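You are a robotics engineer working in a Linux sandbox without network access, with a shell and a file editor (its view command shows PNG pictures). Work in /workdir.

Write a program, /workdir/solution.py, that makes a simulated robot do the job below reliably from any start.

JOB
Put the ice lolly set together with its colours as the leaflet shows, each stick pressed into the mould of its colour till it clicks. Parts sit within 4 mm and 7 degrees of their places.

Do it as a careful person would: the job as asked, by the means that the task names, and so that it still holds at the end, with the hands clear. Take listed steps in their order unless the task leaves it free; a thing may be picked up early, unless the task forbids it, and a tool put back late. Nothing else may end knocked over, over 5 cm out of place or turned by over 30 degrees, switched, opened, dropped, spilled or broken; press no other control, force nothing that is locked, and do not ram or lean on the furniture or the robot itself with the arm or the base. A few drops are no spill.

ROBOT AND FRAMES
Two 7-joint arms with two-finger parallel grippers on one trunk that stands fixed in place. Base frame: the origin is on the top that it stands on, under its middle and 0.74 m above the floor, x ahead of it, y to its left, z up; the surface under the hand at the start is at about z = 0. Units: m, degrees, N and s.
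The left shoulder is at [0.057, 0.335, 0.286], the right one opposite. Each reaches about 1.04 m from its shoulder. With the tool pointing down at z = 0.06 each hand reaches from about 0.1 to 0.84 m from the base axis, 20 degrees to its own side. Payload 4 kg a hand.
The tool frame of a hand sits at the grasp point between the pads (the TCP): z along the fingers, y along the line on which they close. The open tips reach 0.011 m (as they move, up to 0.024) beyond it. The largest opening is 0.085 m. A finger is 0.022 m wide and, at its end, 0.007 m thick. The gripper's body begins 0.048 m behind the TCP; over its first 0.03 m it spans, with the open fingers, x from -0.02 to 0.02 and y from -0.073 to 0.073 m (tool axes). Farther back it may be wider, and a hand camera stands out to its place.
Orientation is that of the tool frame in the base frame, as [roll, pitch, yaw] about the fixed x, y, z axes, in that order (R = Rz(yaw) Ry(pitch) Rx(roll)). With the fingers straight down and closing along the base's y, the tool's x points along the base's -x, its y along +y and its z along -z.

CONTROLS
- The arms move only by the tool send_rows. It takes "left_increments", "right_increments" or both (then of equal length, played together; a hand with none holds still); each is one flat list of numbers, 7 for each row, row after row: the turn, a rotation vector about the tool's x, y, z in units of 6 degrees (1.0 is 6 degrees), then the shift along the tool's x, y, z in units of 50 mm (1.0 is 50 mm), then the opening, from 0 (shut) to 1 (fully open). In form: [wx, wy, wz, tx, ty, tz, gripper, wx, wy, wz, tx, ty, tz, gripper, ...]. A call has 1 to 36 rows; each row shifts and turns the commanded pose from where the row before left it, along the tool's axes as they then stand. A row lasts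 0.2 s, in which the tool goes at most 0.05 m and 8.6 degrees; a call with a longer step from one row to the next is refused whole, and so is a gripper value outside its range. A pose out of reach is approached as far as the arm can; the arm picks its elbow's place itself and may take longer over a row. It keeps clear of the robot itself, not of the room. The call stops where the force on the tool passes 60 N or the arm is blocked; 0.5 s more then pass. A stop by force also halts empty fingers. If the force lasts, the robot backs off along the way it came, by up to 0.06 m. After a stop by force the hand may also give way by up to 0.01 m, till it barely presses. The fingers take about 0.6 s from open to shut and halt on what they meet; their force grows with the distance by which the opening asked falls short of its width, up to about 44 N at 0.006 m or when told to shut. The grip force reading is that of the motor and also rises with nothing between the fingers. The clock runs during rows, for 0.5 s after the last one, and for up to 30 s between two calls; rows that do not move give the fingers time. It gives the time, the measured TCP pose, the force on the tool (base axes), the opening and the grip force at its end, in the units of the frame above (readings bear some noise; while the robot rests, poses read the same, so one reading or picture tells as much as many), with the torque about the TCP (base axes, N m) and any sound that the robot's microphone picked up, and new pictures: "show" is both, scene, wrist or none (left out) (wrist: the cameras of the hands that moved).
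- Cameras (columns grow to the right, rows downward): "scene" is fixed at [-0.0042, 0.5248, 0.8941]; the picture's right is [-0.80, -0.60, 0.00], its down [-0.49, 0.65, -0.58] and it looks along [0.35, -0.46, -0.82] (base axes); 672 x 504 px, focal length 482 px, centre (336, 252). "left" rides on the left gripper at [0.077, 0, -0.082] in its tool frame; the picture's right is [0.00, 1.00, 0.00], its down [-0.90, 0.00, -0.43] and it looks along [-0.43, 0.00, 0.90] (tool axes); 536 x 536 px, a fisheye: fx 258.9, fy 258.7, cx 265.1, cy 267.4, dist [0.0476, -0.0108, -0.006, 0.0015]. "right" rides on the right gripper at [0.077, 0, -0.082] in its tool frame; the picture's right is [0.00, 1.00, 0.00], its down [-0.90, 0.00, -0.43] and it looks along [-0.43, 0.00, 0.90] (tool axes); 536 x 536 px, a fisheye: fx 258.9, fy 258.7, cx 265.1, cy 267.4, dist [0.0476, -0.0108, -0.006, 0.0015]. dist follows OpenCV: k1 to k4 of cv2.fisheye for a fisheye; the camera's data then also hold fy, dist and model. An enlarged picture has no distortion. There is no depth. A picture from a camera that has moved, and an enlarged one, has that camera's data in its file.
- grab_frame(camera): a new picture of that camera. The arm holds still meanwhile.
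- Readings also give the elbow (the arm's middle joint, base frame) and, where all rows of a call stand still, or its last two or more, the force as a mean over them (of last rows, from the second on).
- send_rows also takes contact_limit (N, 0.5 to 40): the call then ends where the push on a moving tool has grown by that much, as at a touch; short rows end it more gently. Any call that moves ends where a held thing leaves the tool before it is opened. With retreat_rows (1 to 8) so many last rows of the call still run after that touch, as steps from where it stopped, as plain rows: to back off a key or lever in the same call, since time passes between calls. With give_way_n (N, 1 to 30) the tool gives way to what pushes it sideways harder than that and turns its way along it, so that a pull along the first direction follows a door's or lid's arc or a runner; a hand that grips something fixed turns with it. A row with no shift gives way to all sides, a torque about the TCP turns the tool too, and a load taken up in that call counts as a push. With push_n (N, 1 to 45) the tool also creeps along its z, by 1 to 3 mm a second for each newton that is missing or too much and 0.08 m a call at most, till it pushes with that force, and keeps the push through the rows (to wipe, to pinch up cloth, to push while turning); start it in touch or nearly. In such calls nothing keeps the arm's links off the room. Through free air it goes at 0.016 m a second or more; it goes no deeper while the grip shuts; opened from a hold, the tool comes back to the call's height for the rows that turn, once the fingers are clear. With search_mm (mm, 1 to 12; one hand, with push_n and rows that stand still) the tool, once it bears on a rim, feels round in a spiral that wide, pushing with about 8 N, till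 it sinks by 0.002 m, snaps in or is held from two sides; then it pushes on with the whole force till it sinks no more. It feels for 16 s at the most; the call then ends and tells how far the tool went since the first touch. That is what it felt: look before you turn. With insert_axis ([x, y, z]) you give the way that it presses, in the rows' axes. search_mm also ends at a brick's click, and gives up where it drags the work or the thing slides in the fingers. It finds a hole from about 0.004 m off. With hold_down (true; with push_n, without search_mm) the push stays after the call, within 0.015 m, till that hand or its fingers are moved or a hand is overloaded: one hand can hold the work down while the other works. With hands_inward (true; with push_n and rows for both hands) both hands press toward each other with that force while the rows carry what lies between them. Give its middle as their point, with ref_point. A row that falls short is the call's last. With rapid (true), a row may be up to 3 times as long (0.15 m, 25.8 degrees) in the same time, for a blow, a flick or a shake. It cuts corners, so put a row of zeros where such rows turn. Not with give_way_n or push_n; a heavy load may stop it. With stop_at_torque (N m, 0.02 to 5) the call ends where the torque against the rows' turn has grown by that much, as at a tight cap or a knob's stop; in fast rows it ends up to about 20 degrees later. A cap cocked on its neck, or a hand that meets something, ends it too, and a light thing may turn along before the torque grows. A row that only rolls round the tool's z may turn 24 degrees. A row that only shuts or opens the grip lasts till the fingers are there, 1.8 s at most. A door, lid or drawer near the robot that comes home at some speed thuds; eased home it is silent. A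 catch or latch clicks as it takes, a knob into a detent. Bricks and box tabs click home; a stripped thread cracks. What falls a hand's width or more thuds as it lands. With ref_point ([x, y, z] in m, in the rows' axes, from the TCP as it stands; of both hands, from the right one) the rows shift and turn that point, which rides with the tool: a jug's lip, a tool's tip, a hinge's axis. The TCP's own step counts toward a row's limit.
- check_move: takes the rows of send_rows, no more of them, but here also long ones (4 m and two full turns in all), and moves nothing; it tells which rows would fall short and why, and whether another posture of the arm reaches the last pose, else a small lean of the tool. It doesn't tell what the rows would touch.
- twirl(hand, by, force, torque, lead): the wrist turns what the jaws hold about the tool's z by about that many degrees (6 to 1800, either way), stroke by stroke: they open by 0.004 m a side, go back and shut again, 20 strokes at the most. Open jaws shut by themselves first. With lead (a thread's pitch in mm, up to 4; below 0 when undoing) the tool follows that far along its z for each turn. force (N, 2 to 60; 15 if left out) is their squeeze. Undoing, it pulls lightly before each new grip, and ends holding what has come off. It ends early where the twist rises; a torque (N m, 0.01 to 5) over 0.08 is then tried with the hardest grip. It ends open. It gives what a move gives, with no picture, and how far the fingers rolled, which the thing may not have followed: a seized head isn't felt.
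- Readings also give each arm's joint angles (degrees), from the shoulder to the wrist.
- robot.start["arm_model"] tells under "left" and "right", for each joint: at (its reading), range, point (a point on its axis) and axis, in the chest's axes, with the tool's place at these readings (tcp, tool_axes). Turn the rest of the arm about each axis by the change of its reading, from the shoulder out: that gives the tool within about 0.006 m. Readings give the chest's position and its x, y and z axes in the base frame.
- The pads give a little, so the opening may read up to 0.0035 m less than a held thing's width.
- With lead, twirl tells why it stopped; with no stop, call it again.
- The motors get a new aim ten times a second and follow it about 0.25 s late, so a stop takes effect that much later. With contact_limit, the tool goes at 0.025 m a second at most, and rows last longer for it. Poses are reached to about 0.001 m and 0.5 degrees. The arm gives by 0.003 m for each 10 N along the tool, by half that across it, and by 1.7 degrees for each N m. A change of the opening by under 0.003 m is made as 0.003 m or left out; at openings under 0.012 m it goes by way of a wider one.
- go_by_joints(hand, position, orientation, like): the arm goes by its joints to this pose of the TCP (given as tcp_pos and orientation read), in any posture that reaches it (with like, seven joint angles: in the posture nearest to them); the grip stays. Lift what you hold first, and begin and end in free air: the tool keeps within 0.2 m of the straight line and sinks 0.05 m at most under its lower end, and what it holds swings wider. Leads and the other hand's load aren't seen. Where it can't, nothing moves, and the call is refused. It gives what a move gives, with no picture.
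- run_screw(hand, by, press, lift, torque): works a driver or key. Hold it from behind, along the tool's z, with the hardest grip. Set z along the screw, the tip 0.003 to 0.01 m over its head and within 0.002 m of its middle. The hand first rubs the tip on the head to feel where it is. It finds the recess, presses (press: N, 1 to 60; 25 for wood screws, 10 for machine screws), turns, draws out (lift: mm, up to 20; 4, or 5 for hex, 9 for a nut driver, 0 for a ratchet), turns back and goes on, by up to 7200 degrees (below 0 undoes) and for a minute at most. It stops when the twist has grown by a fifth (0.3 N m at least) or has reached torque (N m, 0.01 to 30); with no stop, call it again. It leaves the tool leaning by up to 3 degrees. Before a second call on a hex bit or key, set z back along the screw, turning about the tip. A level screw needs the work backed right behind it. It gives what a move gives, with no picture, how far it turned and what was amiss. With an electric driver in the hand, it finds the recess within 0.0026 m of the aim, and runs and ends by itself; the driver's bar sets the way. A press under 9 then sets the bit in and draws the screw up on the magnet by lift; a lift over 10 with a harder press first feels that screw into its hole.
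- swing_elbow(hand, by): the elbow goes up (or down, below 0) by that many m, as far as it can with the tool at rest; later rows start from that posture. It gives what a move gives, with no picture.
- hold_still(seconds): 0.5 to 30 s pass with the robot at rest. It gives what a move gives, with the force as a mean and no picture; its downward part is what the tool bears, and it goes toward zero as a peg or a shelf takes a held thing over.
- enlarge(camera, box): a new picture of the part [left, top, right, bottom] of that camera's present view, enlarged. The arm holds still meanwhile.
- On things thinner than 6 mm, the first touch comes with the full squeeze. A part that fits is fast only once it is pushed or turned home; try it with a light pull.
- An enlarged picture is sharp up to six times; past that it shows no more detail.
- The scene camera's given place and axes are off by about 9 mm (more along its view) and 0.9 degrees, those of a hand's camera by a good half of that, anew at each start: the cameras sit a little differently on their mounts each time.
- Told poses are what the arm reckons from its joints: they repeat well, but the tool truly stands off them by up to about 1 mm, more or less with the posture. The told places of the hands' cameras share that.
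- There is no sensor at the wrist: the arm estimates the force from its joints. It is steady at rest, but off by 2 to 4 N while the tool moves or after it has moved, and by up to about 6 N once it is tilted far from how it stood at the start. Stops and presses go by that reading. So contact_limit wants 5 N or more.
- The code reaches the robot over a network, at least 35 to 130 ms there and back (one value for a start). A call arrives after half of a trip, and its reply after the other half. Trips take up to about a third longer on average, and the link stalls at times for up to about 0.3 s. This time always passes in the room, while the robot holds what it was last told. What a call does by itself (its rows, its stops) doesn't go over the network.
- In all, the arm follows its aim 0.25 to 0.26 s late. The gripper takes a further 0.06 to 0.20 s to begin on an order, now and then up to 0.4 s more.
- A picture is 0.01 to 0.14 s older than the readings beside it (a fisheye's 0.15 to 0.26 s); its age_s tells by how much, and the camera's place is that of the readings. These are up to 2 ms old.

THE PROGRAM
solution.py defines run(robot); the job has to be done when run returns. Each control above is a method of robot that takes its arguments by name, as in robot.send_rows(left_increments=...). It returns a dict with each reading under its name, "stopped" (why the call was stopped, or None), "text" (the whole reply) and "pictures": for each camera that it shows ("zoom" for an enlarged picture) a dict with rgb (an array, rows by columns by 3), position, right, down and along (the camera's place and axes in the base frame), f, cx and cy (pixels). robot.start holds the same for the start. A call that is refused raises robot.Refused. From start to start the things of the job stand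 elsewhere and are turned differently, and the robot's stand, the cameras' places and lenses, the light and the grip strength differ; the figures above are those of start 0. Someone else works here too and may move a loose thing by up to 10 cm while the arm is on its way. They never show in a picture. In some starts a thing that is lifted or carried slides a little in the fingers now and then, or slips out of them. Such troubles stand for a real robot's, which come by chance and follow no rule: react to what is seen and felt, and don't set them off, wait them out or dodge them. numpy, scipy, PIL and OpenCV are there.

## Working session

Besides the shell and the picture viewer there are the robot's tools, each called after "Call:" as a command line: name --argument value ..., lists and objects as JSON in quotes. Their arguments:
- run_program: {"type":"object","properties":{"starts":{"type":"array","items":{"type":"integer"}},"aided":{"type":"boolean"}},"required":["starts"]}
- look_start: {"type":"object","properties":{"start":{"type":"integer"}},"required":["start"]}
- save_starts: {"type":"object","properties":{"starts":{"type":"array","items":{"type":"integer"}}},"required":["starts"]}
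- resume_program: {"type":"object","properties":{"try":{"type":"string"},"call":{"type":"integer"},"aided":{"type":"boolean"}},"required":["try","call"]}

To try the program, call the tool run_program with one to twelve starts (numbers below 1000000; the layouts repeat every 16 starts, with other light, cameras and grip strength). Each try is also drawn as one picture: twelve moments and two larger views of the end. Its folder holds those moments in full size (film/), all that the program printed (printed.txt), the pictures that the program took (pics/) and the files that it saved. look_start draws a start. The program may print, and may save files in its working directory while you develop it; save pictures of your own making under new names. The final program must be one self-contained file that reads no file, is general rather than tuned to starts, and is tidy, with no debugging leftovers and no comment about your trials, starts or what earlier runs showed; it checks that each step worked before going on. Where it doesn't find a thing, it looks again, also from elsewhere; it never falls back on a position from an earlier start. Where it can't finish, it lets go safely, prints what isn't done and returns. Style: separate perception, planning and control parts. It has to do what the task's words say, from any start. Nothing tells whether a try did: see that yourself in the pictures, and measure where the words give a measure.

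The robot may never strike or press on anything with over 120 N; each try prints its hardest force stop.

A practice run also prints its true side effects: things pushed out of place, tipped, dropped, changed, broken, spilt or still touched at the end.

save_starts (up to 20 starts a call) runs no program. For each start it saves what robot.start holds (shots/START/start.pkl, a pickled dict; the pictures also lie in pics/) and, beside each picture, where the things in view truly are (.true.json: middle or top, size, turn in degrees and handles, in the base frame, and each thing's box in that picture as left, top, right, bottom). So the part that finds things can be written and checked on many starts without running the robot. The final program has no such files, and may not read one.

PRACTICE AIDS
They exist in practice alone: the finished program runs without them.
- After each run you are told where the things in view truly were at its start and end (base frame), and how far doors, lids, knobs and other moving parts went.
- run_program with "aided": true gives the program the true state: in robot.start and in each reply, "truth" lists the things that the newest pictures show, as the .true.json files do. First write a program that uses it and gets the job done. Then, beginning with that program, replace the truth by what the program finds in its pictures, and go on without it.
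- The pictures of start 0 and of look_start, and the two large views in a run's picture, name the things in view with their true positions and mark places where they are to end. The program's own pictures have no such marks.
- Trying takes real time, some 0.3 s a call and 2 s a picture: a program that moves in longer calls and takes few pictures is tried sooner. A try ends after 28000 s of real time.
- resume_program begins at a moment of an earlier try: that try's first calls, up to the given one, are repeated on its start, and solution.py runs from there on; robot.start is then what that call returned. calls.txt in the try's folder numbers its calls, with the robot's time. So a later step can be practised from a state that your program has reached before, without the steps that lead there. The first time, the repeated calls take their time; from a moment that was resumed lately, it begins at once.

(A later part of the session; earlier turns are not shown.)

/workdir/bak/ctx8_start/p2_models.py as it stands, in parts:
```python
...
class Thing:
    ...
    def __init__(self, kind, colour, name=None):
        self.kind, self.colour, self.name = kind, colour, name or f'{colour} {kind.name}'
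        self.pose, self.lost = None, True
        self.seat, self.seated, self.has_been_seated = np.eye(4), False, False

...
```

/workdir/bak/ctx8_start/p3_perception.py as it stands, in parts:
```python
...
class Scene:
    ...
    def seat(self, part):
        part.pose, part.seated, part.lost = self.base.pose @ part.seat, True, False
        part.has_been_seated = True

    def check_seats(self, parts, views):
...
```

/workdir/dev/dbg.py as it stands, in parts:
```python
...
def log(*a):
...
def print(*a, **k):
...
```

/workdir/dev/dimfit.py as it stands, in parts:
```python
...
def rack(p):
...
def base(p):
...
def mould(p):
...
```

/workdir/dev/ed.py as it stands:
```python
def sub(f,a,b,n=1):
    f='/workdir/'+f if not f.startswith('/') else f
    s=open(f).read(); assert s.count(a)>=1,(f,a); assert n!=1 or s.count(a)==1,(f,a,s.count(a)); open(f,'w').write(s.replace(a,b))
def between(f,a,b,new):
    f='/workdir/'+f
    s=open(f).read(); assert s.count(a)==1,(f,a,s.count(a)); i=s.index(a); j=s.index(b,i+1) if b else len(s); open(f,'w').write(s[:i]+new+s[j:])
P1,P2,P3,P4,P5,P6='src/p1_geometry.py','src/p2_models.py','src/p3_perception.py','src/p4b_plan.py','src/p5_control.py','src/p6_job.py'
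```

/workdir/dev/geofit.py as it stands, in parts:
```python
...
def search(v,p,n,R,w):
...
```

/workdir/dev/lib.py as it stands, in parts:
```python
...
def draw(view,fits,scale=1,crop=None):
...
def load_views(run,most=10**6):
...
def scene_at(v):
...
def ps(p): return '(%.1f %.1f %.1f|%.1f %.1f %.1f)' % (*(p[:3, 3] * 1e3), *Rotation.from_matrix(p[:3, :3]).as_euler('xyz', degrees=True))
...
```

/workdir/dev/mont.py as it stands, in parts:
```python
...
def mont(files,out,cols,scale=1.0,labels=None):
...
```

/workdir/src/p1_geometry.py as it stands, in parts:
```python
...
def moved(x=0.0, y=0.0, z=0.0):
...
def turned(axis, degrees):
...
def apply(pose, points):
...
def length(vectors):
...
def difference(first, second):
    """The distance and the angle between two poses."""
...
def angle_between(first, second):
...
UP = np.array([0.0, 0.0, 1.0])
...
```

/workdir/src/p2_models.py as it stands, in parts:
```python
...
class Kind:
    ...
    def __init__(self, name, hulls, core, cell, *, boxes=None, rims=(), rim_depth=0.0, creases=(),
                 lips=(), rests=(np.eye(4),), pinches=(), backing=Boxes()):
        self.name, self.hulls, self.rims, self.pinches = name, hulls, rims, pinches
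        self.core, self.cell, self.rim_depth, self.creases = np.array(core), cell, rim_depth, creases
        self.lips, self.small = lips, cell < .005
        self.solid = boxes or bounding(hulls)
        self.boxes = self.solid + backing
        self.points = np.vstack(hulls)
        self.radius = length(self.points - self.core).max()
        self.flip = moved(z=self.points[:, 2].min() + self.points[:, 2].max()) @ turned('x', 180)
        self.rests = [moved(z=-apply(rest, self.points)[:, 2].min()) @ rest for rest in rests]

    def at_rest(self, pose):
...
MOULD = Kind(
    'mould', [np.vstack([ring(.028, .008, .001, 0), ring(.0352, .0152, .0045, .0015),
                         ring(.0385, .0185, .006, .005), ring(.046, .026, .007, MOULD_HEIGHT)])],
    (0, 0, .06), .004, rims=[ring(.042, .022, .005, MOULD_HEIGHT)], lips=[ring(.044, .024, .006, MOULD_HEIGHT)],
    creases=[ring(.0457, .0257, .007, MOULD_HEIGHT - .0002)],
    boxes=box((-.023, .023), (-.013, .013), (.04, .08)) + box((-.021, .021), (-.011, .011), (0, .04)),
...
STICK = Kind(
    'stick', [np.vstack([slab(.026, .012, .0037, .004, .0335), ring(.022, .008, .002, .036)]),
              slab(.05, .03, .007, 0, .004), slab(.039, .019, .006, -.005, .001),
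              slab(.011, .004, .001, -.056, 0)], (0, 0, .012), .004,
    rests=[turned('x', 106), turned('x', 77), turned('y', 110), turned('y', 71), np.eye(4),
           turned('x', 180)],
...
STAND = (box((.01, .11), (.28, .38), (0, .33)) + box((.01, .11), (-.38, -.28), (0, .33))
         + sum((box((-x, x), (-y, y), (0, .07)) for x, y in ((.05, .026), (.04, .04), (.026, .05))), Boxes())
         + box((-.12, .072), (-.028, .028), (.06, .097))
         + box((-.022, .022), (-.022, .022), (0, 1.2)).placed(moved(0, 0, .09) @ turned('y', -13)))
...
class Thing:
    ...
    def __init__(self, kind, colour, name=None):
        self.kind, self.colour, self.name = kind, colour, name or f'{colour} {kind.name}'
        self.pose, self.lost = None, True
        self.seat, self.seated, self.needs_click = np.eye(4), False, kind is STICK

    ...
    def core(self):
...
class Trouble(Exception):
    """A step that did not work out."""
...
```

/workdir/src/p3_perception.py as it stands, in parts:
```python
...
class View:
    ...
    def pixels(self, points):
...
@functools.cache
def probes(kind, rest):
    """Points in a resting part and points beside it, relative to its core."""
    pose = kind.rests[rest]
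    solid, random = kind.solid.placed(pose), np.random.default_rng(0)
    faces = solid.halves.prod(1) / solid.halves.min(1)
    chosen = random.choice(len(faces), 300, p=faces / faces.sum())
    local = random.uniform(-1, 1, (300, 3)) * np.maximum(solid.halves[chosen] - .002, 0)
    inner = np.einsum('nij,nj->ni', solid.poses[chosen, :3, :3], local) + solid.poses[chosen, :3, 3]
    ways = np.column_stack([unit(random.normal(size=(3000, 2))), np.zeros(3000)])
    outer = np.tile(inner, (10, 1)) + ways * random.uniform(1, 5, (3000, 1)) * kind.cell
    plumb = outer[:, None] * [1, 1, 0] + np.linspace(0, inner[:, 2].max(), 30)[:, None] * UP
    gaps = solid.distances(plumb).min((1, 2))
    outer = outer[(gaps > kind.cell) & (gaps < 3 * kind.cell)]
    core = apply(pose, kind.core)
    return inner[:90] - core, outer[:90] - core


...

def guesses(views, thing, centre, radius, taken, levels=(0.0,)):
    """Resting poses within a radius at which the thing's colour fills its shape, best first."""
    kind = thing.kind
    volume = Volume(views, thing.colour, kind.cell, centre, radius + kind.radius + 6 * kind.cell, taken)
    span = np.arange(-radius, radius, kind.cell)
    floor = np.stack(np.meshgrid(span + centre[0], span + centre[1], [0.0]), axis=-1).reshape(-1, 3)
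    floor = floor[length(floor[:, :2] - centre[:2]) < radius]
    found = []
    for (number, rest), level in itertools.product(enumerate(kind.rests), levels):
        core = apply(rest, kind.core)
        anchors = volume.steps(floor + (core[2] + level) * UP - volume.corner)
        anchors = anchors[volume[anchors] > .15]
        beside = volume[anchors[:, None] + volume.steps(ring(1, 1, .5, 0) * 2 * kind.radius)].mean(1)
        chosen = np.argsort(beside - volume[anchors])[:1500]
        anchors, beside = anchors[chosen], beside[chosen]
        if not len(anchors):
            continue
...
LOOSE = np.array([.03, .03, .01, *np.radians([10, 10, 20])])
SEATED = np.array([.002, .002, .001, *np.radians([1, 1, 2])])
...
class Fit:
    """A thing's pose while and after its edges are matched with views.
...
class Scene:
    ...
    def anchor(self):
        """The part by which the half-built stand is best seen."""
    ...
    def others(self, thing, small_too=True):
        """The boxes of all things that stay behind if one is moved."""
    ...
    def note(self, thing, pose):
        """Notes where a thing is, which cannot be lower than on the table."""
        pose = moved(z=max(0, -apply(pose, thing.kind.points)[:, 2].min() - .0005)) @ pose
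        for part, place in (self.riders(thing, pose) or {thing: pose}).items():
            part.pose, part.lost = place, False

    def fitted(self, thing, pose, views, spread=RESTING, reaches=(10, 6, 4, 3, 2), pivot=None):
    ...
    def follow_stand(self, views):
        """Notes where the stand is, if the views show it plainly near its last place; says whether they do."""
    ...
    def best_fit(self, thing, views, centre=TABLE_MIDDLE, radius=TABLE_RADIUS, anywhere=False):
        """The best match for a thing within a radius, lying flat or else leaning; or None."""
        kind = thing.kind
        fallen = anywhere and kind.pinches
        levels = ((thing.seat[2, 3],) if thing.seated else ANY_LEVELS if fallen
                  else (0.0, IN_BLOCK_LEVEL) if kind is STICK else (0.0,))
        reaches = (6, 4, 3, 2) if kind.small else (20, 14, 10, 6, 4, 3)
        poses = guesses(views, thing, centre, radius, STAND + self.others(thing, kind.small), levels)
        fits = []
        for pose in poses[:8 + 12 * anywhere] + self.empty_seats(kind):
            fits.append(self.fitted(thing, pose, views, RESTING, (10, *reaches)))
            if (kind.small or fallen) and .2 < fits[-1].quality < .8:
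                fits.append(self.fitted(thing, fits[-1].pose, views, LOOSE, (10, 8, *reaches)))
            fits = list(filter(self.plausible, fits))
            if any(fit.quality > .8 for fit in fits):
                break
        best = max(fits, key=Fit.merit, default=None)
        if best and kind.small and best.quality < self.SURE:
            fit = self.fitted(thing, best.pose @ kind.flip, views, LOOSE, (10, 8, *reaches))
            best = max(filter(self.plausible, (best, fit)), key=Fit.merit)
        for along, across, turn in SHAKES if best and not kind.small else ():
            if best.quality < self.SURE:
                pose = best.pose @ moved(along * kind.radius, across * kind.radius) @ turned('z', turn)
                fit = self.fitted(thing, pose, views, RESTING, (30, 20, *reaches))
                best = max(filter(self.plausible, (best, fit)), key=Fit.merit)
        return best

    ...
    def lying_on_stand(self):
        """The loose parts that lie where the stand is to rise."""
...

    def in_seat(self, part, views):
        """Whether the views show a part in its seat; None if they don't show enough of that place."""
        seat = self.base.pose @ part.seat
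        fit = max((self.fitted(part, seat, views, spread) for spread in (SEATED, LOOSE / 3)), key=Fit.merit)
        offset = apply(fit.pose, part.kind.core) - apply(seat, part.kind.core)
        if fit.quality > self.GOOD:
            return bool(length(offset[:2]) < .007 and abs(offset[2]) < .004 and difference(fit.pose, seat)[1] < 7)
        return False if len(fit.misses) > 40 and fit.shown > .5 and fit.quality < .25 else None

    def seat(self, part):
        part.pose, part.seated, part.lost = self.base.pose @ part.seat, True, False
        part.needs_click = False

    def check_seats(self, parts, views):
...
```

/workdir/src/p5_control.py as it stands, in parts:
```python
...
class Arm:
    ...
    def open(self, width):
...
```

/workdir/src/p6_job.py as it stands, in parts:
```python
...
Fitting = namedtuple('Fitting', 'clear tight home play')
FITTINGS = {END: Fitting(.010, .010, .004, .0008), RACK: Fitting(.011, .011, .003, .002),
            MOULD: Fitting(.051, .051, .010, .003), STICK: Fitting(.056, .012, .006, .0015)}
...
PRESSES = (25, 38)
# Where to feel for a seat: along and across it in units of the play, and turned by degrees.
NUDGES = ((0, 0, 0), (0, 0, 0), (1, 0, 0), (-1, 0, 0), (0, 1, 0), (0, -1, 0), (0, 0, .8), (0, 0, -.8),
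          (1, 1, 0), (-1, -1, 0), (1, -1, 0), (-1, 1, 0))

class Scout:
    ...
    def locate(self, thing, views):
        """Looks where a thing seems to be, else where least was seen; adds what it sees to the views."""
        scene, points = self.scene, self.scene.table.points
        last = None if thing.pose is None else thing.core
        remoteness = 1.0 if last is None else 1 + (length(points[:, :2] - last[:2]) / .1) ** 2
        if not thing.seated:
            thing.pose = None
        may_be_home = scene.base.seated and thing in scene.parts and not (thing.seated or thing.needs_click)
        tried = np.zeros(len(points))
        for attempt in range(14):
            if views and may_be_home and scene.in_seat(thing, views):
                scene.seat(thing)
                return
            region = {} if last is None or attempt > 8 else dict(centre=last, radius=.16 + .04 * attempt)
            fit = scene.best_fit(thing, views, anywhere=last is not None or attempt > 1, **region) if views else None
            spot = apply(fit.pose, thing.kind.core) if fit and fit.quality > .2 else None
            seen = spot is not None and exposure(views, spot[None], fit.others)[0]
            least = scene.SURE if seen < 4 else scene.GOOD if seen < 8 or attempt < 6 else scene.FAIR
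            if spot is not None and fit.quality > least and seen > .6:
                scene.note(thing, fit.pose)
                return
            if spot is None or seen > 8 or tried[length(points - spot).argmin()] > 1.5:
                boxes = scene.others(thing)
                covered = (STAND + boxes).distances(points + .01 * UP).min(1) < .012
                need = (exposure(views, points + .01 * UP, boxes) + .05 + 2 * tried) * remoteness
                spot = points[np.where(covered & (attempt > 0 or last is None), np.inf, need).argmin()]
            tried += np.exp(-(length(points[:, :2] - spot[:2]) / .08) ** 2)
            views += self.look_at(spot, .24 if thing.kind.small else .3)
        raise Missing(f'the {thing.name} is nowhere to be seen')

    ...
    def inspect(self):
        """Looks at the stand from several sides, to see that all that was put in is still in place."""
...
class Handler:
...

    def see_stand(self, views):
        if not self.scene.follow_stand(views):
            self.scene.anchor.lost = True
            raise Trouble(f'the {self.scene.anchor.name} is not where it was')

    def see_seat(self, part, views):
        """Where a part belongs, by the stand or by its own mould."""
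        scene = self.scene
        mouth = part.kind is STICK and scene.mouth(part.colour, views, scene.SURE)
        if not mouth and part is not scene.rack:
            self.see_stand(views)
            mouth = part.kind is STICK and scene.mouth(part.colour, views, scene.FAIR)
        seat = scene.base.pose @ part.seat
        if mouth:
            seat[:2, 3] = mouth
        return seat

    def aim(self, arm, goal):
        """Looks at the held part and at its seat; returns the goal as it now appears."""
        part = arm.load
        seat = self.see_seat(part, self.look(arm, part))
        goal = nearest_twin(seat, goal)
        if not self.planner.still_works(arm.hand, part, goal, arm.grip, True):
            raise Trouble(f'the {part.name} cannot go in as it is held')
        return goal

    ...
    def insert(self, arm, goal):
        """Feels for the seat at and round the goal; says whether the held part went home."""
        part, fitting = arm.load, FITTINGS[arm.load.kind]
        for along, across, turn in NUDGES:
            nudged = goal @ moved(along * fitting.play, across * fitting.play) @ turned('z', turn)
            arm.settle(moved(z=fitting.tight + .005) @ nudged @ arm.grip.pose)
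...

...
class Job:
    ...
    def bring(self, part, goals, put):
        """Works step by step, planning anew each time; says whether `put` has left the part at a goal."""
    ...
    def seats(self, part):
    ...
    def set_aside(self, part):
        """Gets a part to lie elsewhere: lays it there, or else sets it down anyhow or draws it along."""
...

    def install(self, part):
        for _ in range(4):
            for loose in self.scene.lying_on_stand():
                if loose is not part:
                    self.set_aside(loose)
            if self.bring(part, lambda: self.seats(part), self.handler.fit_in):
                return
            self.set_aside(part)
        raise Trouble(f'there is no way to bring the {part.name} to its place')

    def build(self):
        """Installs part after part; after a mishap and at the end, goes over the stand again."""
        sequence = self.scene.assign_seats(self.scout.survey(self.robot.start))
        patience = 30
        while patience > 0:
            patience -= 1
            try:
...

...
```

```bash
cd /workdir; awk '$1>=95 && $1<=385' runs/023_start40/log.txt | grep -v "DOUBT\|look_at\|send" | cut -c1-150 | head -n 44;  awk '$1>=120 && $1<=220' runs/023_start40/log.txt | grep "send" | cut -c10-100 | head -n 14
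```

```text
  113    refit first end v14 q0.86 f0.84 n185 (346.0 -56.4 0.1|0.0 0.0 4.2) shift [1.4 1.3 0.1 0.  0.  0.3 0.2] 
  118    refit first end v16 q0.91 f0.89 n380 (345.9 -56.4 0.1|0.1 -0.0 4.2) shift [-0.1 -0.   0.1  0.1  0.  -0.   0.1] 
  124 PLAN #37 first end ('1.5', None, None, 'left p1 lean15 pen0') 0.1s
  134    held first end v18 q0.80 f0.81 n173 (388.0 -218.1 125.4|-1.5 0.1 -176.5) shift [ 3.2 -1.6 -2.5 -0.1  1.3 -0.  -0.1] 0.7s
  134    refit base v18 q0.92 f0.92 n347 (276.0 -229.3 0.0|-0.0 0.1 -176.4) shift [-2.1  0.7 -0.2  0.  -0.   0.1  0.1] 
  141    held first end v20 q0.81 f0.85 n172 (387.9 -221.4 28.6|-0.5 0.2 -176.4) shift [ 0.1 -0.1 -0.2 -0.2  0.4 -0.1 -0.1] 0.6s
  141    refit base v20 q0.89 f0.92 n255 (276.1 -229.8 0.2|0.1 -0.0 -176.3) shift [ 0.2 -0.5  0.2 -0.1  0.   0.1  0.2] 
  144   insert (387.8 -222.4 24.2|-0.2 -0.1 -176.4) goal (387.9 -222.6 5.0|0.0 0.0 -176.3)
  216   inserted False [ 1.  -1.2 15.2]
  218 PRINT Trying again: the first end did not go home.
  218 PLAN #121 first end ('1.6', None, None, 'left p1 lean17 pen0') 0.1s
  218    held first end v22 q0.81 f0.88 n171 (388.7 -223.3 125.8|0.1 -0.2 -176.3) shift [ 0.2 -0.1  0.3  0.2 -0.3 -0.1 -0.2] 0.7s
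  218    refit base v22 q0.86 f0.79 n375 (275.9 -230.0 -0.2|0.0 0.0 -176.6) shift [-0.2 -0.2 -0.2 -0.  -0.  -0.3  0.1] 
  226    held first end v24 q0.82 f0.86 n171 (387.8 -223.7 29.1|-0.4 0.0 -176.7) shift [-0.3  0.1 -0.3 -0.1  0.   0.1 -0.1] 0.7s
  226    refit base v24 q0.90 f0.92 n259 (276.3 -230.4 0.2|0.1 0.0 -176.6) shift [ 0.4 -0.4  0.2 -0.1 -0.  -0.   0.3] 
  228   insert (387.9 -224.2 24.0|0.4 0.0 -176.2) goal (388.1 -223.8 5.0|0.0 0.0 -176.6)
  300   inserted False [ 0.4 -0.6 15.2]
  303 PRINT Trying again: the first end did not go home.
  303 PLAN #202 first end ('1.5', None, None, 'left p1 lean16 pen0') 0.1s
  303 PLAN #202 first end ('1.0', None, None, 'left p1 lean16 pen0') 1.3s
  313    held first end v26 q0.85 f0.93 n168 (439.6 17.9 119.5|1.9 -0.0 179.9) shift [-0.1 -0.2 -2.6 -0.   5.2  0.1 -0. ] 0.6s
  325 PLAN #210 first end ('1.2', 'left p0 lean0 pen0', None, 'left p0 lean0 pen0') 0.1s
  328    refit first end v28 q0.88 f0.95 n197 (441.0 20.0 0.1|-0.0 -0.0 -179.8) shift [ 1.  -0.1  0.1  0.   0.   0.2  0.3] 
  330    refit first end v30 q0.85 f0.64 n406 (441.3 19.2 0.0|-0.1 0.0 -179.8) shift [ 0.3 -0.7  0.   0.1 -0.  -0.   0.2] 
  340 PLAN #224 first end ('0.9', None, None, 'left p0 lean0 pen0') 0.1s
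  350    held first end v32 q0.83 f0.90 n178 (388.9 -220.6 125.2|0.5 0.6 3.5) shift [-3.  -1.8  4.6 -0.6  6.5 -0.3 -0.1] 0.5s
  350    refit base v32 q0.92 f0.95 n384 (279.5 -227.7 0.0|-0.0 -0.0 -176.7) shift [ 3.2  2.7  0.   0.   0.  -0.1  0.2] 
  355    held first end v34 q0.80 f0.86 n180 (390.7 -221.4 30.1|-0.7 0.2 3.7) shift [-0.1  0.2 -0.9 -0.2  0.8 -0.2  0. ] 0.7s
  355    refit base v34 q0.93 f0.98 n305 (279.6 -228.1 0.4|-0.1 -0.1 -176.9) shift [ 0.1 -0.4  0.4  0.1  0.1 -0.2  0.1] 
  358   insert (391.7 -222.1 23.6|-0.3 -0.1 2.8) goal (391.4 -222.0 5.0|0.0 0.0 3.1)
  364   inserted True [ 0.2 -0.   1.2]
  366    refit base v36 q0.90 f0.93 n362 (279.7 -227.6 0.2|-0.1 0.0 -176.8) shift [ 0.2  0.4  0.2  0.1 -0.   0.1  0.1] 
  366    seated first end v36 q0.88 f0.96 n182 (391.5 -222.1 5.6|0.1 -0.2 -177.2) shift [ 0.1 -0.6  0.6 -0.1  0.2 -0.3  0.1] 
  366    seated first end v36 q0.82 f0.86 n201 (390.7 -225.5 9.5|2.6 -1.7 -177.0) shift [-0.  -2.7  4.4 -2.7  1.5 -0.1 -0.2] 
  366 PLAN #241 second end ('2.4', 'left p0 lean15 pen0', None, 'left p0 lean15 pen0') 0.1s
  370    refit second end v38 q0.88 f0.96 n183 (337.5 -364.6 0.3|-0.0 0.0 153.9) shift [ 1.8  1.7  0.3  0.  -0.  -0.2  0.2] 
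  375    refit second end v40 q0.95 f1.00 n381 (337.2 -364.6 0.3|-0.0 -0.0 153.9) shift [-0.3 -0.   0.3  0.  -0.  -0.   0.2] 
  383 PLAN #256 second end ('1.3', None, None, 'left p0 lean15 pen0') 0.1s
  385 STRESS drop second end (304.7 -280.1 200.2|-0.0 -0.0 153.9)
#35 send l {'contact_limit': 6.0} [348.  -89.8  46.3] F [0.5 0.3 0.2] w38.4 
#53 send l {'contact_limit': 6.0} [ 387.2 -192.1   58.4] F [-0.5  0.1  2.3] w16.1 row 5 : 
#59 send l {'contact_limit': 6.0} [ 387.9 -192.2   58.8] F [-1.1  0.9  2.6] w16.1 row 6 : 
#65 send l {'contact_limit': 6.0} [ 387.1 -194.2   59.1] F [-0.4  0.9  4.3] w16.1 row 8 : 
#71 send l {'contact_limit': 6.0} [ 388.6 -193.4   59.4] F [-0.1  0.   1.8] w16.1 row 7 : 
#77 send l {'contact_limit': 6.0} [ 388.  -194.    58.9] F [-1.9  1.3  0.5] w16.1 row 7 : 
#83 send l {'contact_limit': 6.0} [ 388.1 -191.3   57.4] F [0.3 1.6 2. ] w16.1 row 8 : 
#89 send l {'contact_limit': 6.0} [ 388.1 -192.4   58.4] F [-0.1  1.8  2.1] w16.1 row 8 : 
#95 send l {'contact_limit': 6.0} [ 388.5 -193.4   59.1] F [-0.7 -0.2  3.9] w16.1 row 8 : 
#101 send l {'contact_limit': 6.0} [ 387.6 -195.9   58.7] F [0.8 0.3 1.4] w16.1 row 9 : 
#107 send l {'contact_limit': 6.0} [ 388.2 -191.2   57.2] F [0.9 0.9 2. ] w16.1 row 8 : 
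#113 send l {'contact_limit': 6.0} [ 387.7 -192.4   57.9] F [0.8 1.4 1.1] w16.1 row 8 : 
#119 send l {'contact_limit': 6.0} [ 388.7 -194.9   58.7] F [0.9 1.  1. ] w16.1 row 7 : 
```

```bash
cd /workdir; cat > dev/nudges.py <<'E'
import glob,re,sys,collections
R=collections.defaultdict(list)
for f in sorted(sum((glob.glob(f'/workdir/runs/{r}_*/log.txt') for r in sys.argv[1:]),[])):
    name=None;n=None
    for l in open(f):
        m=re.search(r'PLAN #\d+ (\w+ )?(end|rack|mould|stick) \(.*\'(\w+ p\d lean\d+)',l)
        if m:name=m.group(2);grip=m.group(3)
        if ' insert (' in l:n=0
        elif n is not None and "'contact_limit': 6.0" in l:n+=1
        elif 'inserted' in l:
            R[name].append((n,'True' in l,grip,f.split('/')[-2]));n=None
for k,v in R.items():
    print(k,sorted(collections.Counter(n if ok else -1 for n,ok,*_ in v).items()))
    print('   ',[(n if ok else -1,g,r[:3]+r[9:]) for n,ok,g,r in v if n>2][:14])
E
python dev/nudges.py 018 019 020 023
```

```text
end [(-1, 2), (1, 58), (2, 4), (6, 1)]
    [(6, 'right p0 lean15', '01915'), (-1, 'left p1 lean15', '02340'), (-1, 'left p1 lean17', '02340')]
rack [(-1, 11), (1, 23), (2, 2), (4, 2), (5, 2), (6, 2), (7, 1)]
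    [(6, 'right p0 lean0', '01810'), (4, 'left p0 lean0', '0183'), (5, 'left p0 lean0', '02033'), (4, 'right p0 lean0', '02039'), (6, 'left p0 lean0', '02334'), (-1, 'right p0 lean0', '02338'), (-1, 'right p0 lean0', '02338'), (-1, 'right p0 lean0', '02338'), (-1, 'right p0 lean0', '02338'), (-1, 'right p0 lean0', '02338'), (-1, 'right p0 lean0', '02338'), (-1, 'right p0 lean0', '02338'), (-1, 'right p0 lean0', '02338'), (-1, 'right p0 lean0', '02338')]
mould [(-1, 1), (1, 178), (2, 1)]
    [(-1, 'left p0 lean30', '0187')]
stick [(-1, 1), (1, 170)]
    [(-1, 'left p1 lean32', '02039')]
```

```bash
cd /workdir; awk '$1>=1670 && $1<=2560' runs/023_start41/log.txt | grep -v "DOUBT\|send\|seated\|look_at\|ABSENT" | sed 's/shift.*//' | cut -c1-125 | awk 'NR<8 || NR%3==0 || /PRINT|TRUTH|PLAN|held/' | head -n 40
```

```text
 1670 STRESS drop purple stick (442.4 74.3 151.4|58.6 23.8 151.5)
 1681 PRINT Looking everything over: the purple stick slipped out of the left hand.
 1702    refit rack v316 q0.81 f0.85 n746 (274.3 105.1 50.8|-0.0 -0.0 -94.8) 
 1702 LOCATE purple stick
 1710    best purple stick v318 q0.26 f0.22 n112 (398.6 -7.9 35.9|-180.0 0.0 80.3) 
 1715    best purple stick v320 q0.33 f0.23 n248 (397.3 -10.1 30.4|175.0 -2.4 92.8) 
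 1725    best purple stick v322 q0.25 f0.20 n413 (396.1 -8.1 29.7|-0.0 71.0 -89.0) 
 1755    best purple stick v326 q0.29 f0.23 n493 (396.1 -8.4 29.5|0.0 71.0 -89.3) 
 1821    best purple stick v332 q0.27 f0.21 n505 (396.1 -8.3 29.4|-0.0 71.0 -88.9) 
 1900    best purple stick v338 q0.26 f0.20 n516 (396.1 -8.4 29.5|0.0 71.0 -89.3) 
 1987 PRINT Looking everything over: the purple stick is nowhere to be seen.
 2030    best purple stick v349 q0.00 f0.00 n0 (218.7 327.4 14.6|77.0 0.0 -13.4) 
 2070    best purple stick v355 q0.49 f0.50 n189 (394.5 -9.0 43.3|-177.1 59.5 -78.7) 
 2155    best purple stick v361 q0.31 f0.26 n257 (395.4 -7.4 36.0|180.0 -0.0 99.3) 
 2245    best purple stick v367 q0.32 f0.30 n272 (395.5 -7.4 36.0|180.0 -0.0 99.8) 
 2339    best purple stick v373 q0.32 f0.31 n286 (395.3 -8.5 30.6|176.0 -1.4 99.1) 
 2376 PRINT Looking everything over: the purple stick is nowhere to be seen.
 2393 LOCATE purple stick
 2435    best purple stick v384 q0.19 f0.35 n10 (232.7 5.1 92.0|-180.0 -0.0 103.9) 
 2447   TRUTH purple lolly stick ([0.398, -0.023, 0.043], 96.0, 137) mine (394.2 -8.8 44.2|-177.2 59.2 -79.0)
 2447 PLAN #1234 purple stick ('7.2', 'left p6 lean33 pen4', 'right p0 lean30 pen0', 'right p0 lean0 pen0') 0.5s
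 2466 PRINT Trying again: the purple stick is not where it was.
 2476    best purple stick v390 q0.59 f0.60 n107 (398.7 -21.5 40.7|179.7 -12.4 96.1) 
 2476   TRUTH purple lolly stick ([0.398, -0.023, 0.043], 96.0, 137) mine (398.7 -21.5 40.7|179.7 -12.4 96.1)
 2476 PLAN #1247 purple stick ('6.2', 'left p4 lean33 pen1', 'right p0 lean52 pen0', 'right p0 lean0 pen0') 0.7s
 2487    refit purple stick v392 q0.51 f0.51 n133 (398.2 -21.1 36.4|179.7 -15.9 95.8) 
 2499 PLAN #1262 purple stick ('3.9', None, 'right p0 lean52 pen0', 'right p0 lean0 pen0') 0.3s
 2516    held purple stick v396 q0.00 f0.78 n31 (500.7 155.2 163.4|0.0 17.7 99.4) 
 2516 PRINT Trying again: it is unclear how the purple stick sits in the left hand.
 2516 PLAN #1269 purple stick ('3.7', None, 'right p0 lean52 pen0', 'right p0 lean0 pen0') 0.3s
 2528    held purple stick v398 q0.00 f0.81 n31 (500.8 155.2 163.4|0.0 17.7 99.4) 
 2528 PRINT Trying again: it is unclear how the purple stick sits in the left hand.
 2555    best purple stick v400 q0.80 f0.84 n170 (185.8 -175.9 23.3|0.0 71.0 -135.6) 
 2555   TRUTH purple lolly stick ([0.192, -0.168, 0.02], 44.0, 71) mine (185.8 -175.9 23.3|0.0 71.0 -135.6)
 2555 PLAN #1285 purple stick ('5.4', 'left p4 lean4 pen2', 'right p0 lean38 pen0', 'right p0 lean0 pen0') 0.5s
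```

```bash
cd /workdir; awk '($1>=1290 && $1<=1425) || ($1>=1560 && $1<=1720)' runs/023_start42/log.txt | grep -v "DOUBT\|seated\|look_at\|ABSENT\|refit rack" | sed 's/shift.*//' | cut -c1-125 | head -n 50
```

```text
 1296 LOCATE yellow stick
 1301    best yellow stick v230 q0.40 f0.50 n131 (298.5 98.1 54.0|-177.2 -1.2 73.7) 
 1309    best yellow stick v232 q0.25 f0.18 n195 (272.4 104.9 42.0|-180.0 0.0 81.1) 
 1317    best yellow stick v234 q0.18 f0.19 n448 (275.3 109.1 92.0|180.0 -0.0 84.5) 
 1329    best yellow stick v236 q0.75 f0.74 n200 (580.1 -119.8 15.7|106.0 -0.0 138.3) 
 1329   TRUTH yellow lolly stick ([0.575, -0.126, 0.018], 139.0, 106) mine (580.1 -119.8 15.7|106.0 -0.0 138.3)
 1329 PLAN #818 yellow stick ('8.3', 'right p2 lean14 pen4', 'left p0 lean37 pen0', 'left p0 lean0 pen0') 0.5s
 1343    refit yellow stick v238 q0.86 f0.83 n237 (581.8 -119.4 15.2|106.0 -0.0 138.7) 
 1346    refit yellow stick v240 q0.86 f0.83 n498 (581.8 -119.6 15.0|106.0 0.0 138.7) 
 1352    #830 send r {'contact_limit': 6.0} [ 561.5 -148.3   43. ] F [-1.   0.9  1.3] w32.4 
 1355 PLAN #832 yellow stick ('4.2', None, 'left p0 lean67 pen0', 'left p0 lean0 pen0') 0.3s
 1366    held yellow stick v242 q0.20 f0.14 n243 (502.3 253.6 109.5|69.6 12.2 172.1) 
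 1366 PRINT Trying again: it is unclear how the yellow stick sits in the right hand.
 1366 PLAN #837 yellow stick ('4.3', None, 'left p0 lean67 pen0', 'left p0 lean0 pen0') 0.2s
 1380    held yellow stick v244 q0.22 f0.15 n236 (501.5 252.4 101.7|77.6 13.3 174.7) 
 1380 PRINT Trying again: it is unclear how the yellow stick sits in the right hand.
 1380 PLAN #842 yellow stick ('4.2', None, 'left p0 lean67 pen0', 'left p0 lean0 pen0') 0.2s
 1393    held yellow stick v246 q0.23 f0.17 n219 (501.7 253.8 99.8|78.8 15.9 176.2) 
 1393 PRINT Trying again: it is unclear how the yellow stick sits in the right hand.
 1408    #850 send r {'contact_limit': 6.0} [ 327.3 -103.5   94.6] F [-1.   0.2  1.5] w11.6 row 13 : 
 1410 LOCATE yellow stick
 1416    best yellow stick v248 q0.80 f0.88 n197 (330.3 -88.0 15.2|106.0 0.0 -81.4) 
 1416   TRUTH yellow lolly stick ([0.339, -0.088, 0.018], -81.0, 106) mine (330.3 -88.0 15.2|106.0 0.0 -81.4)
 1416 PLAN #857 yellow stick ('4.0', 'left p2 lean1 pen0', 'right p0 lean68 pen0', 'right p0 lean0 pen0') 0.7s
 1564 LOCATE blue stick
 1571    best blue stick v275 q0.77 f0.87 n189 (334.7 -259.8 15.4|106.0 -0.0 -146.0) 
 1571   TRUTH blue lolly stick ([0.34, -0.267, 0.018], 34.0, 106) mine (334.7 -259.8 15.4|106.0 -0.0 -146.0)
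 1571 PLAN #949 blue stick ('4.5', 'left p2 lean16 pen0', 'right p0 lean60 pen0', 'right p0 lean0 pen0') 0.7s
 1581    refit blue stick v277 q0.77 f0.98 n200 (335.5 -258.2 11.6|105.0 -0.2 -145.8) 
 1584    refit blue stick v279 q0.66 f0.73 n377 (335.9 -259.0 14.8|106.0 0.0 -145.9) 
 1587    #958 send l {'contact_limit': 6.0} [ 354.1 -284.    39.9] F [-0.4 -1.3  0.7] w32.8 
 1590 PLAN #960 blue stick ('3.9', None, 'right p0 lean60 pen0', 'right p0 lean0 pen0') 0.3s
 1605    held blue stick v281 q0.40 f0.48 n72 (509.3 259.4 161.8|-13.9 0.1 -23.3) 
 1605    held blue stick v283 q0.19 f0.27 n75 (495.0 233.1 117.0|57.7 -2.5 -28.9) 
 1605 PRINT Trying again: it is unclear how the blue stick sits in the left hand.
 1605 PLAN #969 blue stick None 0.2s
 1605 PLAN #969 blue stick ('6.5', None, 'right p6 lean53 pen5', 'right p6 lean16 pen5') 10.2s
 1654    held blue stick v285 q0.31 f0.73 n58 (513.5 263.2 137.8|-59.3 0.0 -0.7) 
 1654 PRINT Trying again: it is unclear how the blue stick sits in the left hand.
 1654 PLAN #977 blue stick ('6.4', None, 'right p6 lean68 pen5', 'right p6 lean16 pen5') 9.7s
 1704    held blue stick v287 q0.19 f0.88 n28 (512.8 208.1 118.6|46.1 -1.0 -1.8) 
 1704 PRINT Trying again: it is unclear how the blue stick sits in the left hand.
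 1704 PLAN #987 blue stick ('6.4', None, 'right p7 lean68 pen5', 'right p7 lean16 pen5') 9.7s
```

```bash
cd /workdir; cat > /tmp/e2.py <<'E'
exec(open('/workdir/dev/ed.py').read())
sub(P2,"self.seat, self.seated, self.needs_click = np.eye(4), False, kind is STICK","self.seat, self.seated, self.has_been_seated = np.eye(4), False, False")
sub(P3,"        part.needs_click = False\n","        part.has_been_seated = True\n")
sub(P6,"        may_be_home = scene.base.seated and thing in scene.parts and not (thing.seated or thing.needs_click)\n",
"        may_be_home = not thing.seated and (thing.has_been_seated or thing.kind is MOULD and scene.rack.seated)\n")
# leaning guesses
sub(P2,"""        self.rests = [moved(z=-apply(rest, self.points)[:, 2].min()) @ rest for rest in rests]
""","""        leans = [turned(axis, angle) for axis in 'xy' for angle in (40, 140) if self.small]
        self.attitudes = [moved(z=-apply(turn, self.points)[:, 2].min()) @ turn for turn in (*rests, *leans)]
        self.rests = self.attitudes[:len(rests)]
""")
sub(P3,'''def probes(kind, rest):
    """Points in a resting part and points beside it, relative to its core."""
    pose = kind.rests[rest]
''','''def probes(kind, number):
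    """Points in a part and points beside it, relative to its core, for one of its attitudes."""
    pose = kind.attitudes[number]
''')
sub(P3,'''def guesses(views, thing, centre, radius, taken, levels=(0.0,)):
    """Resting poses within a radius at which the thing's colour fills its shape, best first."""''',
'''def guesses(views, thing, centre, radius, taken, attitudes, levels):
    """Poses within a radius at which the thing's colour fills its shape, best first."""''')
sub(P3,"itertools.product(enumerate(kind.rests), levels)","itertools.product(enumerate(attitudes), levels)")
sub(P3,"        poses = guesses(views, thing, centre, radius, STAND + self.others(thing, kind.small), levels)\n",
"""        poses = guesses(views, thing, centre, radius, STAND + self.others(thing, kind.small),
                        kind.attitudes if fallen else kind.rests, levels)
""")
# in_seat
between(P3,"    def in_seat(self","    def seat(self",'''    def in_seat(self, part, views):
        """Whether the views show a part in its seat; None if they don't show enough of that place."""
        seat = self.base.pose @ part.seat
        tight, loose = (self.fitted(part, seat, views, spread) for spread in (SEATED, LOOSE / 3))
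        sunk = loose.shift[2] < -.004 and tight.quality > self.GOOD
        fit = tight if sunk else max(tight, loose, key=Fit.merit)
        offset = apply(fit.pose, part.kind.core) - apply(seat, part.kind.core)
        if fit.quality > self.GOOD:
            return bool(length(offset[:2]) < .007 and abs(offset[2]) < .004 and difference(fit.pose, seat)[1] < 7)
        return False if len(fit.misses) > 40 and fit.shown > .5 and fit.quality < .25 else None

''')
sub(P3,'''        pose = moved(z=max(0, -apply(pose, thing.kind.points)[:, 2].min() - .0005)) @ pose
''','''        pose = moved(z=max(0, -apply(pose, thing.kind.points)[:, 2].min() - .0005)) @ pose
        if thing is self.rack and angle_between(pose[:3, 2], UP) > 8:
            thing.seated = False
''')
sub(P3,'"""Notes where a thing is, which cannot be lower than on the table."""','"""Notes where a thing is, which cannot be lower than on the table; a tilted rack is not seated."""')
between(P6,"    def see_stand(self","    def aim(self",'''    def see_stand(self, views):
        if not self.scene.follow_stand(views):
            self.scene.anchor.lost = True
            raise Trouble(f'the {self.scene.anchor.name} is not where it was')

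    def see_seat(self, part, views):
        """Where a part belongs, by the stand or by its own mould."""
        scene, mouth = self.scene, None
        if part.kind is STICK:
            mouth = (scene.mouth(part.colour, views, scene.SURE)
                     or scene.mouth(part.colour, views, scene.FAIR if scene.follow_stand(views) else scene.GOOD))
        if not mouth and part is not scene.rack:
            self.see_stand(views)
        seat = scene.base.pose @ part.seat
        if mouth:
            seat[:2, 3] = mouth
        return seat

''')
sub(P6,"END: Fitting(.010, .010, .004, .0008)","END: Fitting(.010, .010, .004, .001)")
sub(P6,"""          (1, 1, 0), (-1, -1, 0), (1, -1, 0), (-1, 1, 0))""","""          (1, 1, 0), (-1, -1, 0), (1, -1, 0), (-1, 1, 0),
          (0, 2.2, 0), (0, -2.2, 0), (2.2, 0, 0), (-2.2, 0, 0), (0, 3.5, 0), (0, -3.5, 0))""")
sub(P6,"# Where to feel for a seat: along and across it in units of the play, and turned by degrees.","# Where to feel for a seat: along its x and y in units of the play, and turned by degrees.")
sub(P6,"""        for along, across, turn in NUDGES:
            nudged = goal @ moved(along * fitting.play, across * fitting.play) @ turned('z', turn)""","""        for x, y, turn in NUDGES:
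            nudged = goal @ moved(x * fitting.play, y * fitting.play) @ turned('z', turn)""")
between(P6,"    def install(self, part):","    def build(self)",'''    def install(self, part):
        """Brings a part to its seat; if that fails, sets it aside and sees to what it should go into."""
        for _ in range(4):
            for loose in self.scene.lying_on_stand():
                if loose is not part:
                    self.set_aside(loose)
            if self.bring(part, lambda: self.seats(part), self.handler.fit_in):
                return
            self.set_aside(part)
            seated = [other for other in self.scene.parts if other.seated]
            self.scout.inspect()
            if not all(other.seated for other in seated):
                raise Trouble('a part has come out of its place')
        raise Trouble(f'there is no way to bring the {part.name} to its place')

''')
E
python /tmp/e2.py; grep -n "guesses(" src/*.py dev/*.py; cat > /tmp/t43.py <<'E'
import sys;sys.path.insert(0,'/workdir/dev')
from lib import *
def test(run,name,sets,centre):
    V=load_views(run,max(map(max,sets)))
    for ns in sets:
        sc=scene_at(V[ns[-1]]);t=sc.named[name];t.pose=None;t0=time.time()
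        f=sc.best_fit(t,[V[n] for n in ns],np.array(centre),.2,True);print(ns,f and (ps(f.pose),'%.2f'%f.quality),'%.1fs'%(time.time()-t0),flush=True)
    return V,f,ns
V,f,ns=test('023_start41','purple stick',[(317,318),(317,318,319,320),(319,320),(321,322),(389,390)],(.44,.07,0))
ims=[]
for n in (317,318,319,320,389,390):
    v=V[n];x,y=(v.pixels(apply(f.pose,STICK.core)[None])[0]*2).astype(int);im=np.pad(draw(v,[f],2),((100,100),(100,100),(0,0)));ims.append(im[y:y+200,x:x+200])
mont(ims,'/tmp/m.png',6,1,list('abcdef'))
test('020_start34','red mould',[(83,84)],(.34,.088,0))
test('020_start34','draining block',[(100,101)],(.47,-.25,0))
E
OMP_NUM_THREADS=1 python /tmp/t43.py
```

```text
src/p3_perception.py:189:def guesses(views, thing, centre, radius, taken, attitudes, levels):
src/p3_perception.py:506:        poses = guesses(views, thing, centre, radius, STAND + self.others(thing, kind.small),
(317, 318) ('(397.6 -17.8 35.7|179.8 42.7 -84.2)', '0.84') 1.0s
(317, 318, 319, 320) ('(397.7 -18.0 35.2|-179.8 42.9 -83.7)', '0.85') 0.9s
(319, 320) ('(397.4 -17.9 34.0|-179.6 42.6 -83.3)', '0.81') 0.6s
(321, 322) ('(388.6 -3.7 40.9|-180.0 70.0 -71.4)', '0.46') 1.5s
(389, 390) ('(398.2 -18.2 34.6|-180.0 40.0 -84.3)', '0.73') 2.4s
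(83, 84) ('(342.5 89.2 4.5|-1.1 -0.7 89.7)', '0.62') 2.0s
(100, 101) ('(448.7 -293.9 -0.1|0.0 -0.0 115.7)', '0.83') 0.2s
```

View /tmp/m.png

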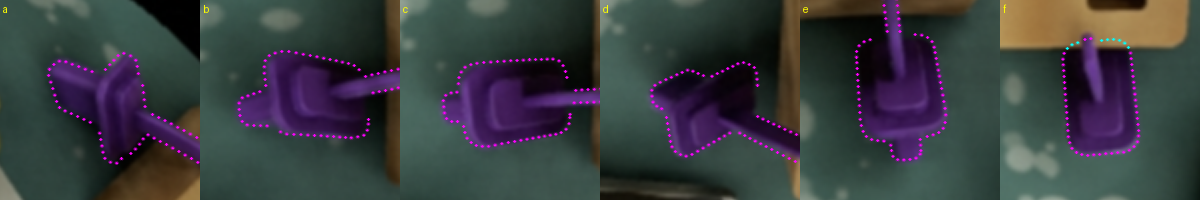

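```bash
cd /workdir && cat dev/build.py && python dev/build.py dbg && wc -l solution.py && ls && ls tries 2>/dev/null | tail -5
```

```text
import glob,sys
s=''.join(open(f).read() for f in sorted(glob.glob('/workdir/src/p*.py')))
for extra in sys.argv[1:]: s+='\n\n'+open(f'/workdir/dev/{extra}.py').read()
open('/workdir/solution.py','w').write(s)
compile(s,'solution.py','exec');print(len(s.splitlines()),'lines')
2196 lines
2196 solution.py
bak
dev
log.txt
pics
runs
shots
solution.py
src
start0
view
views.pkl
```

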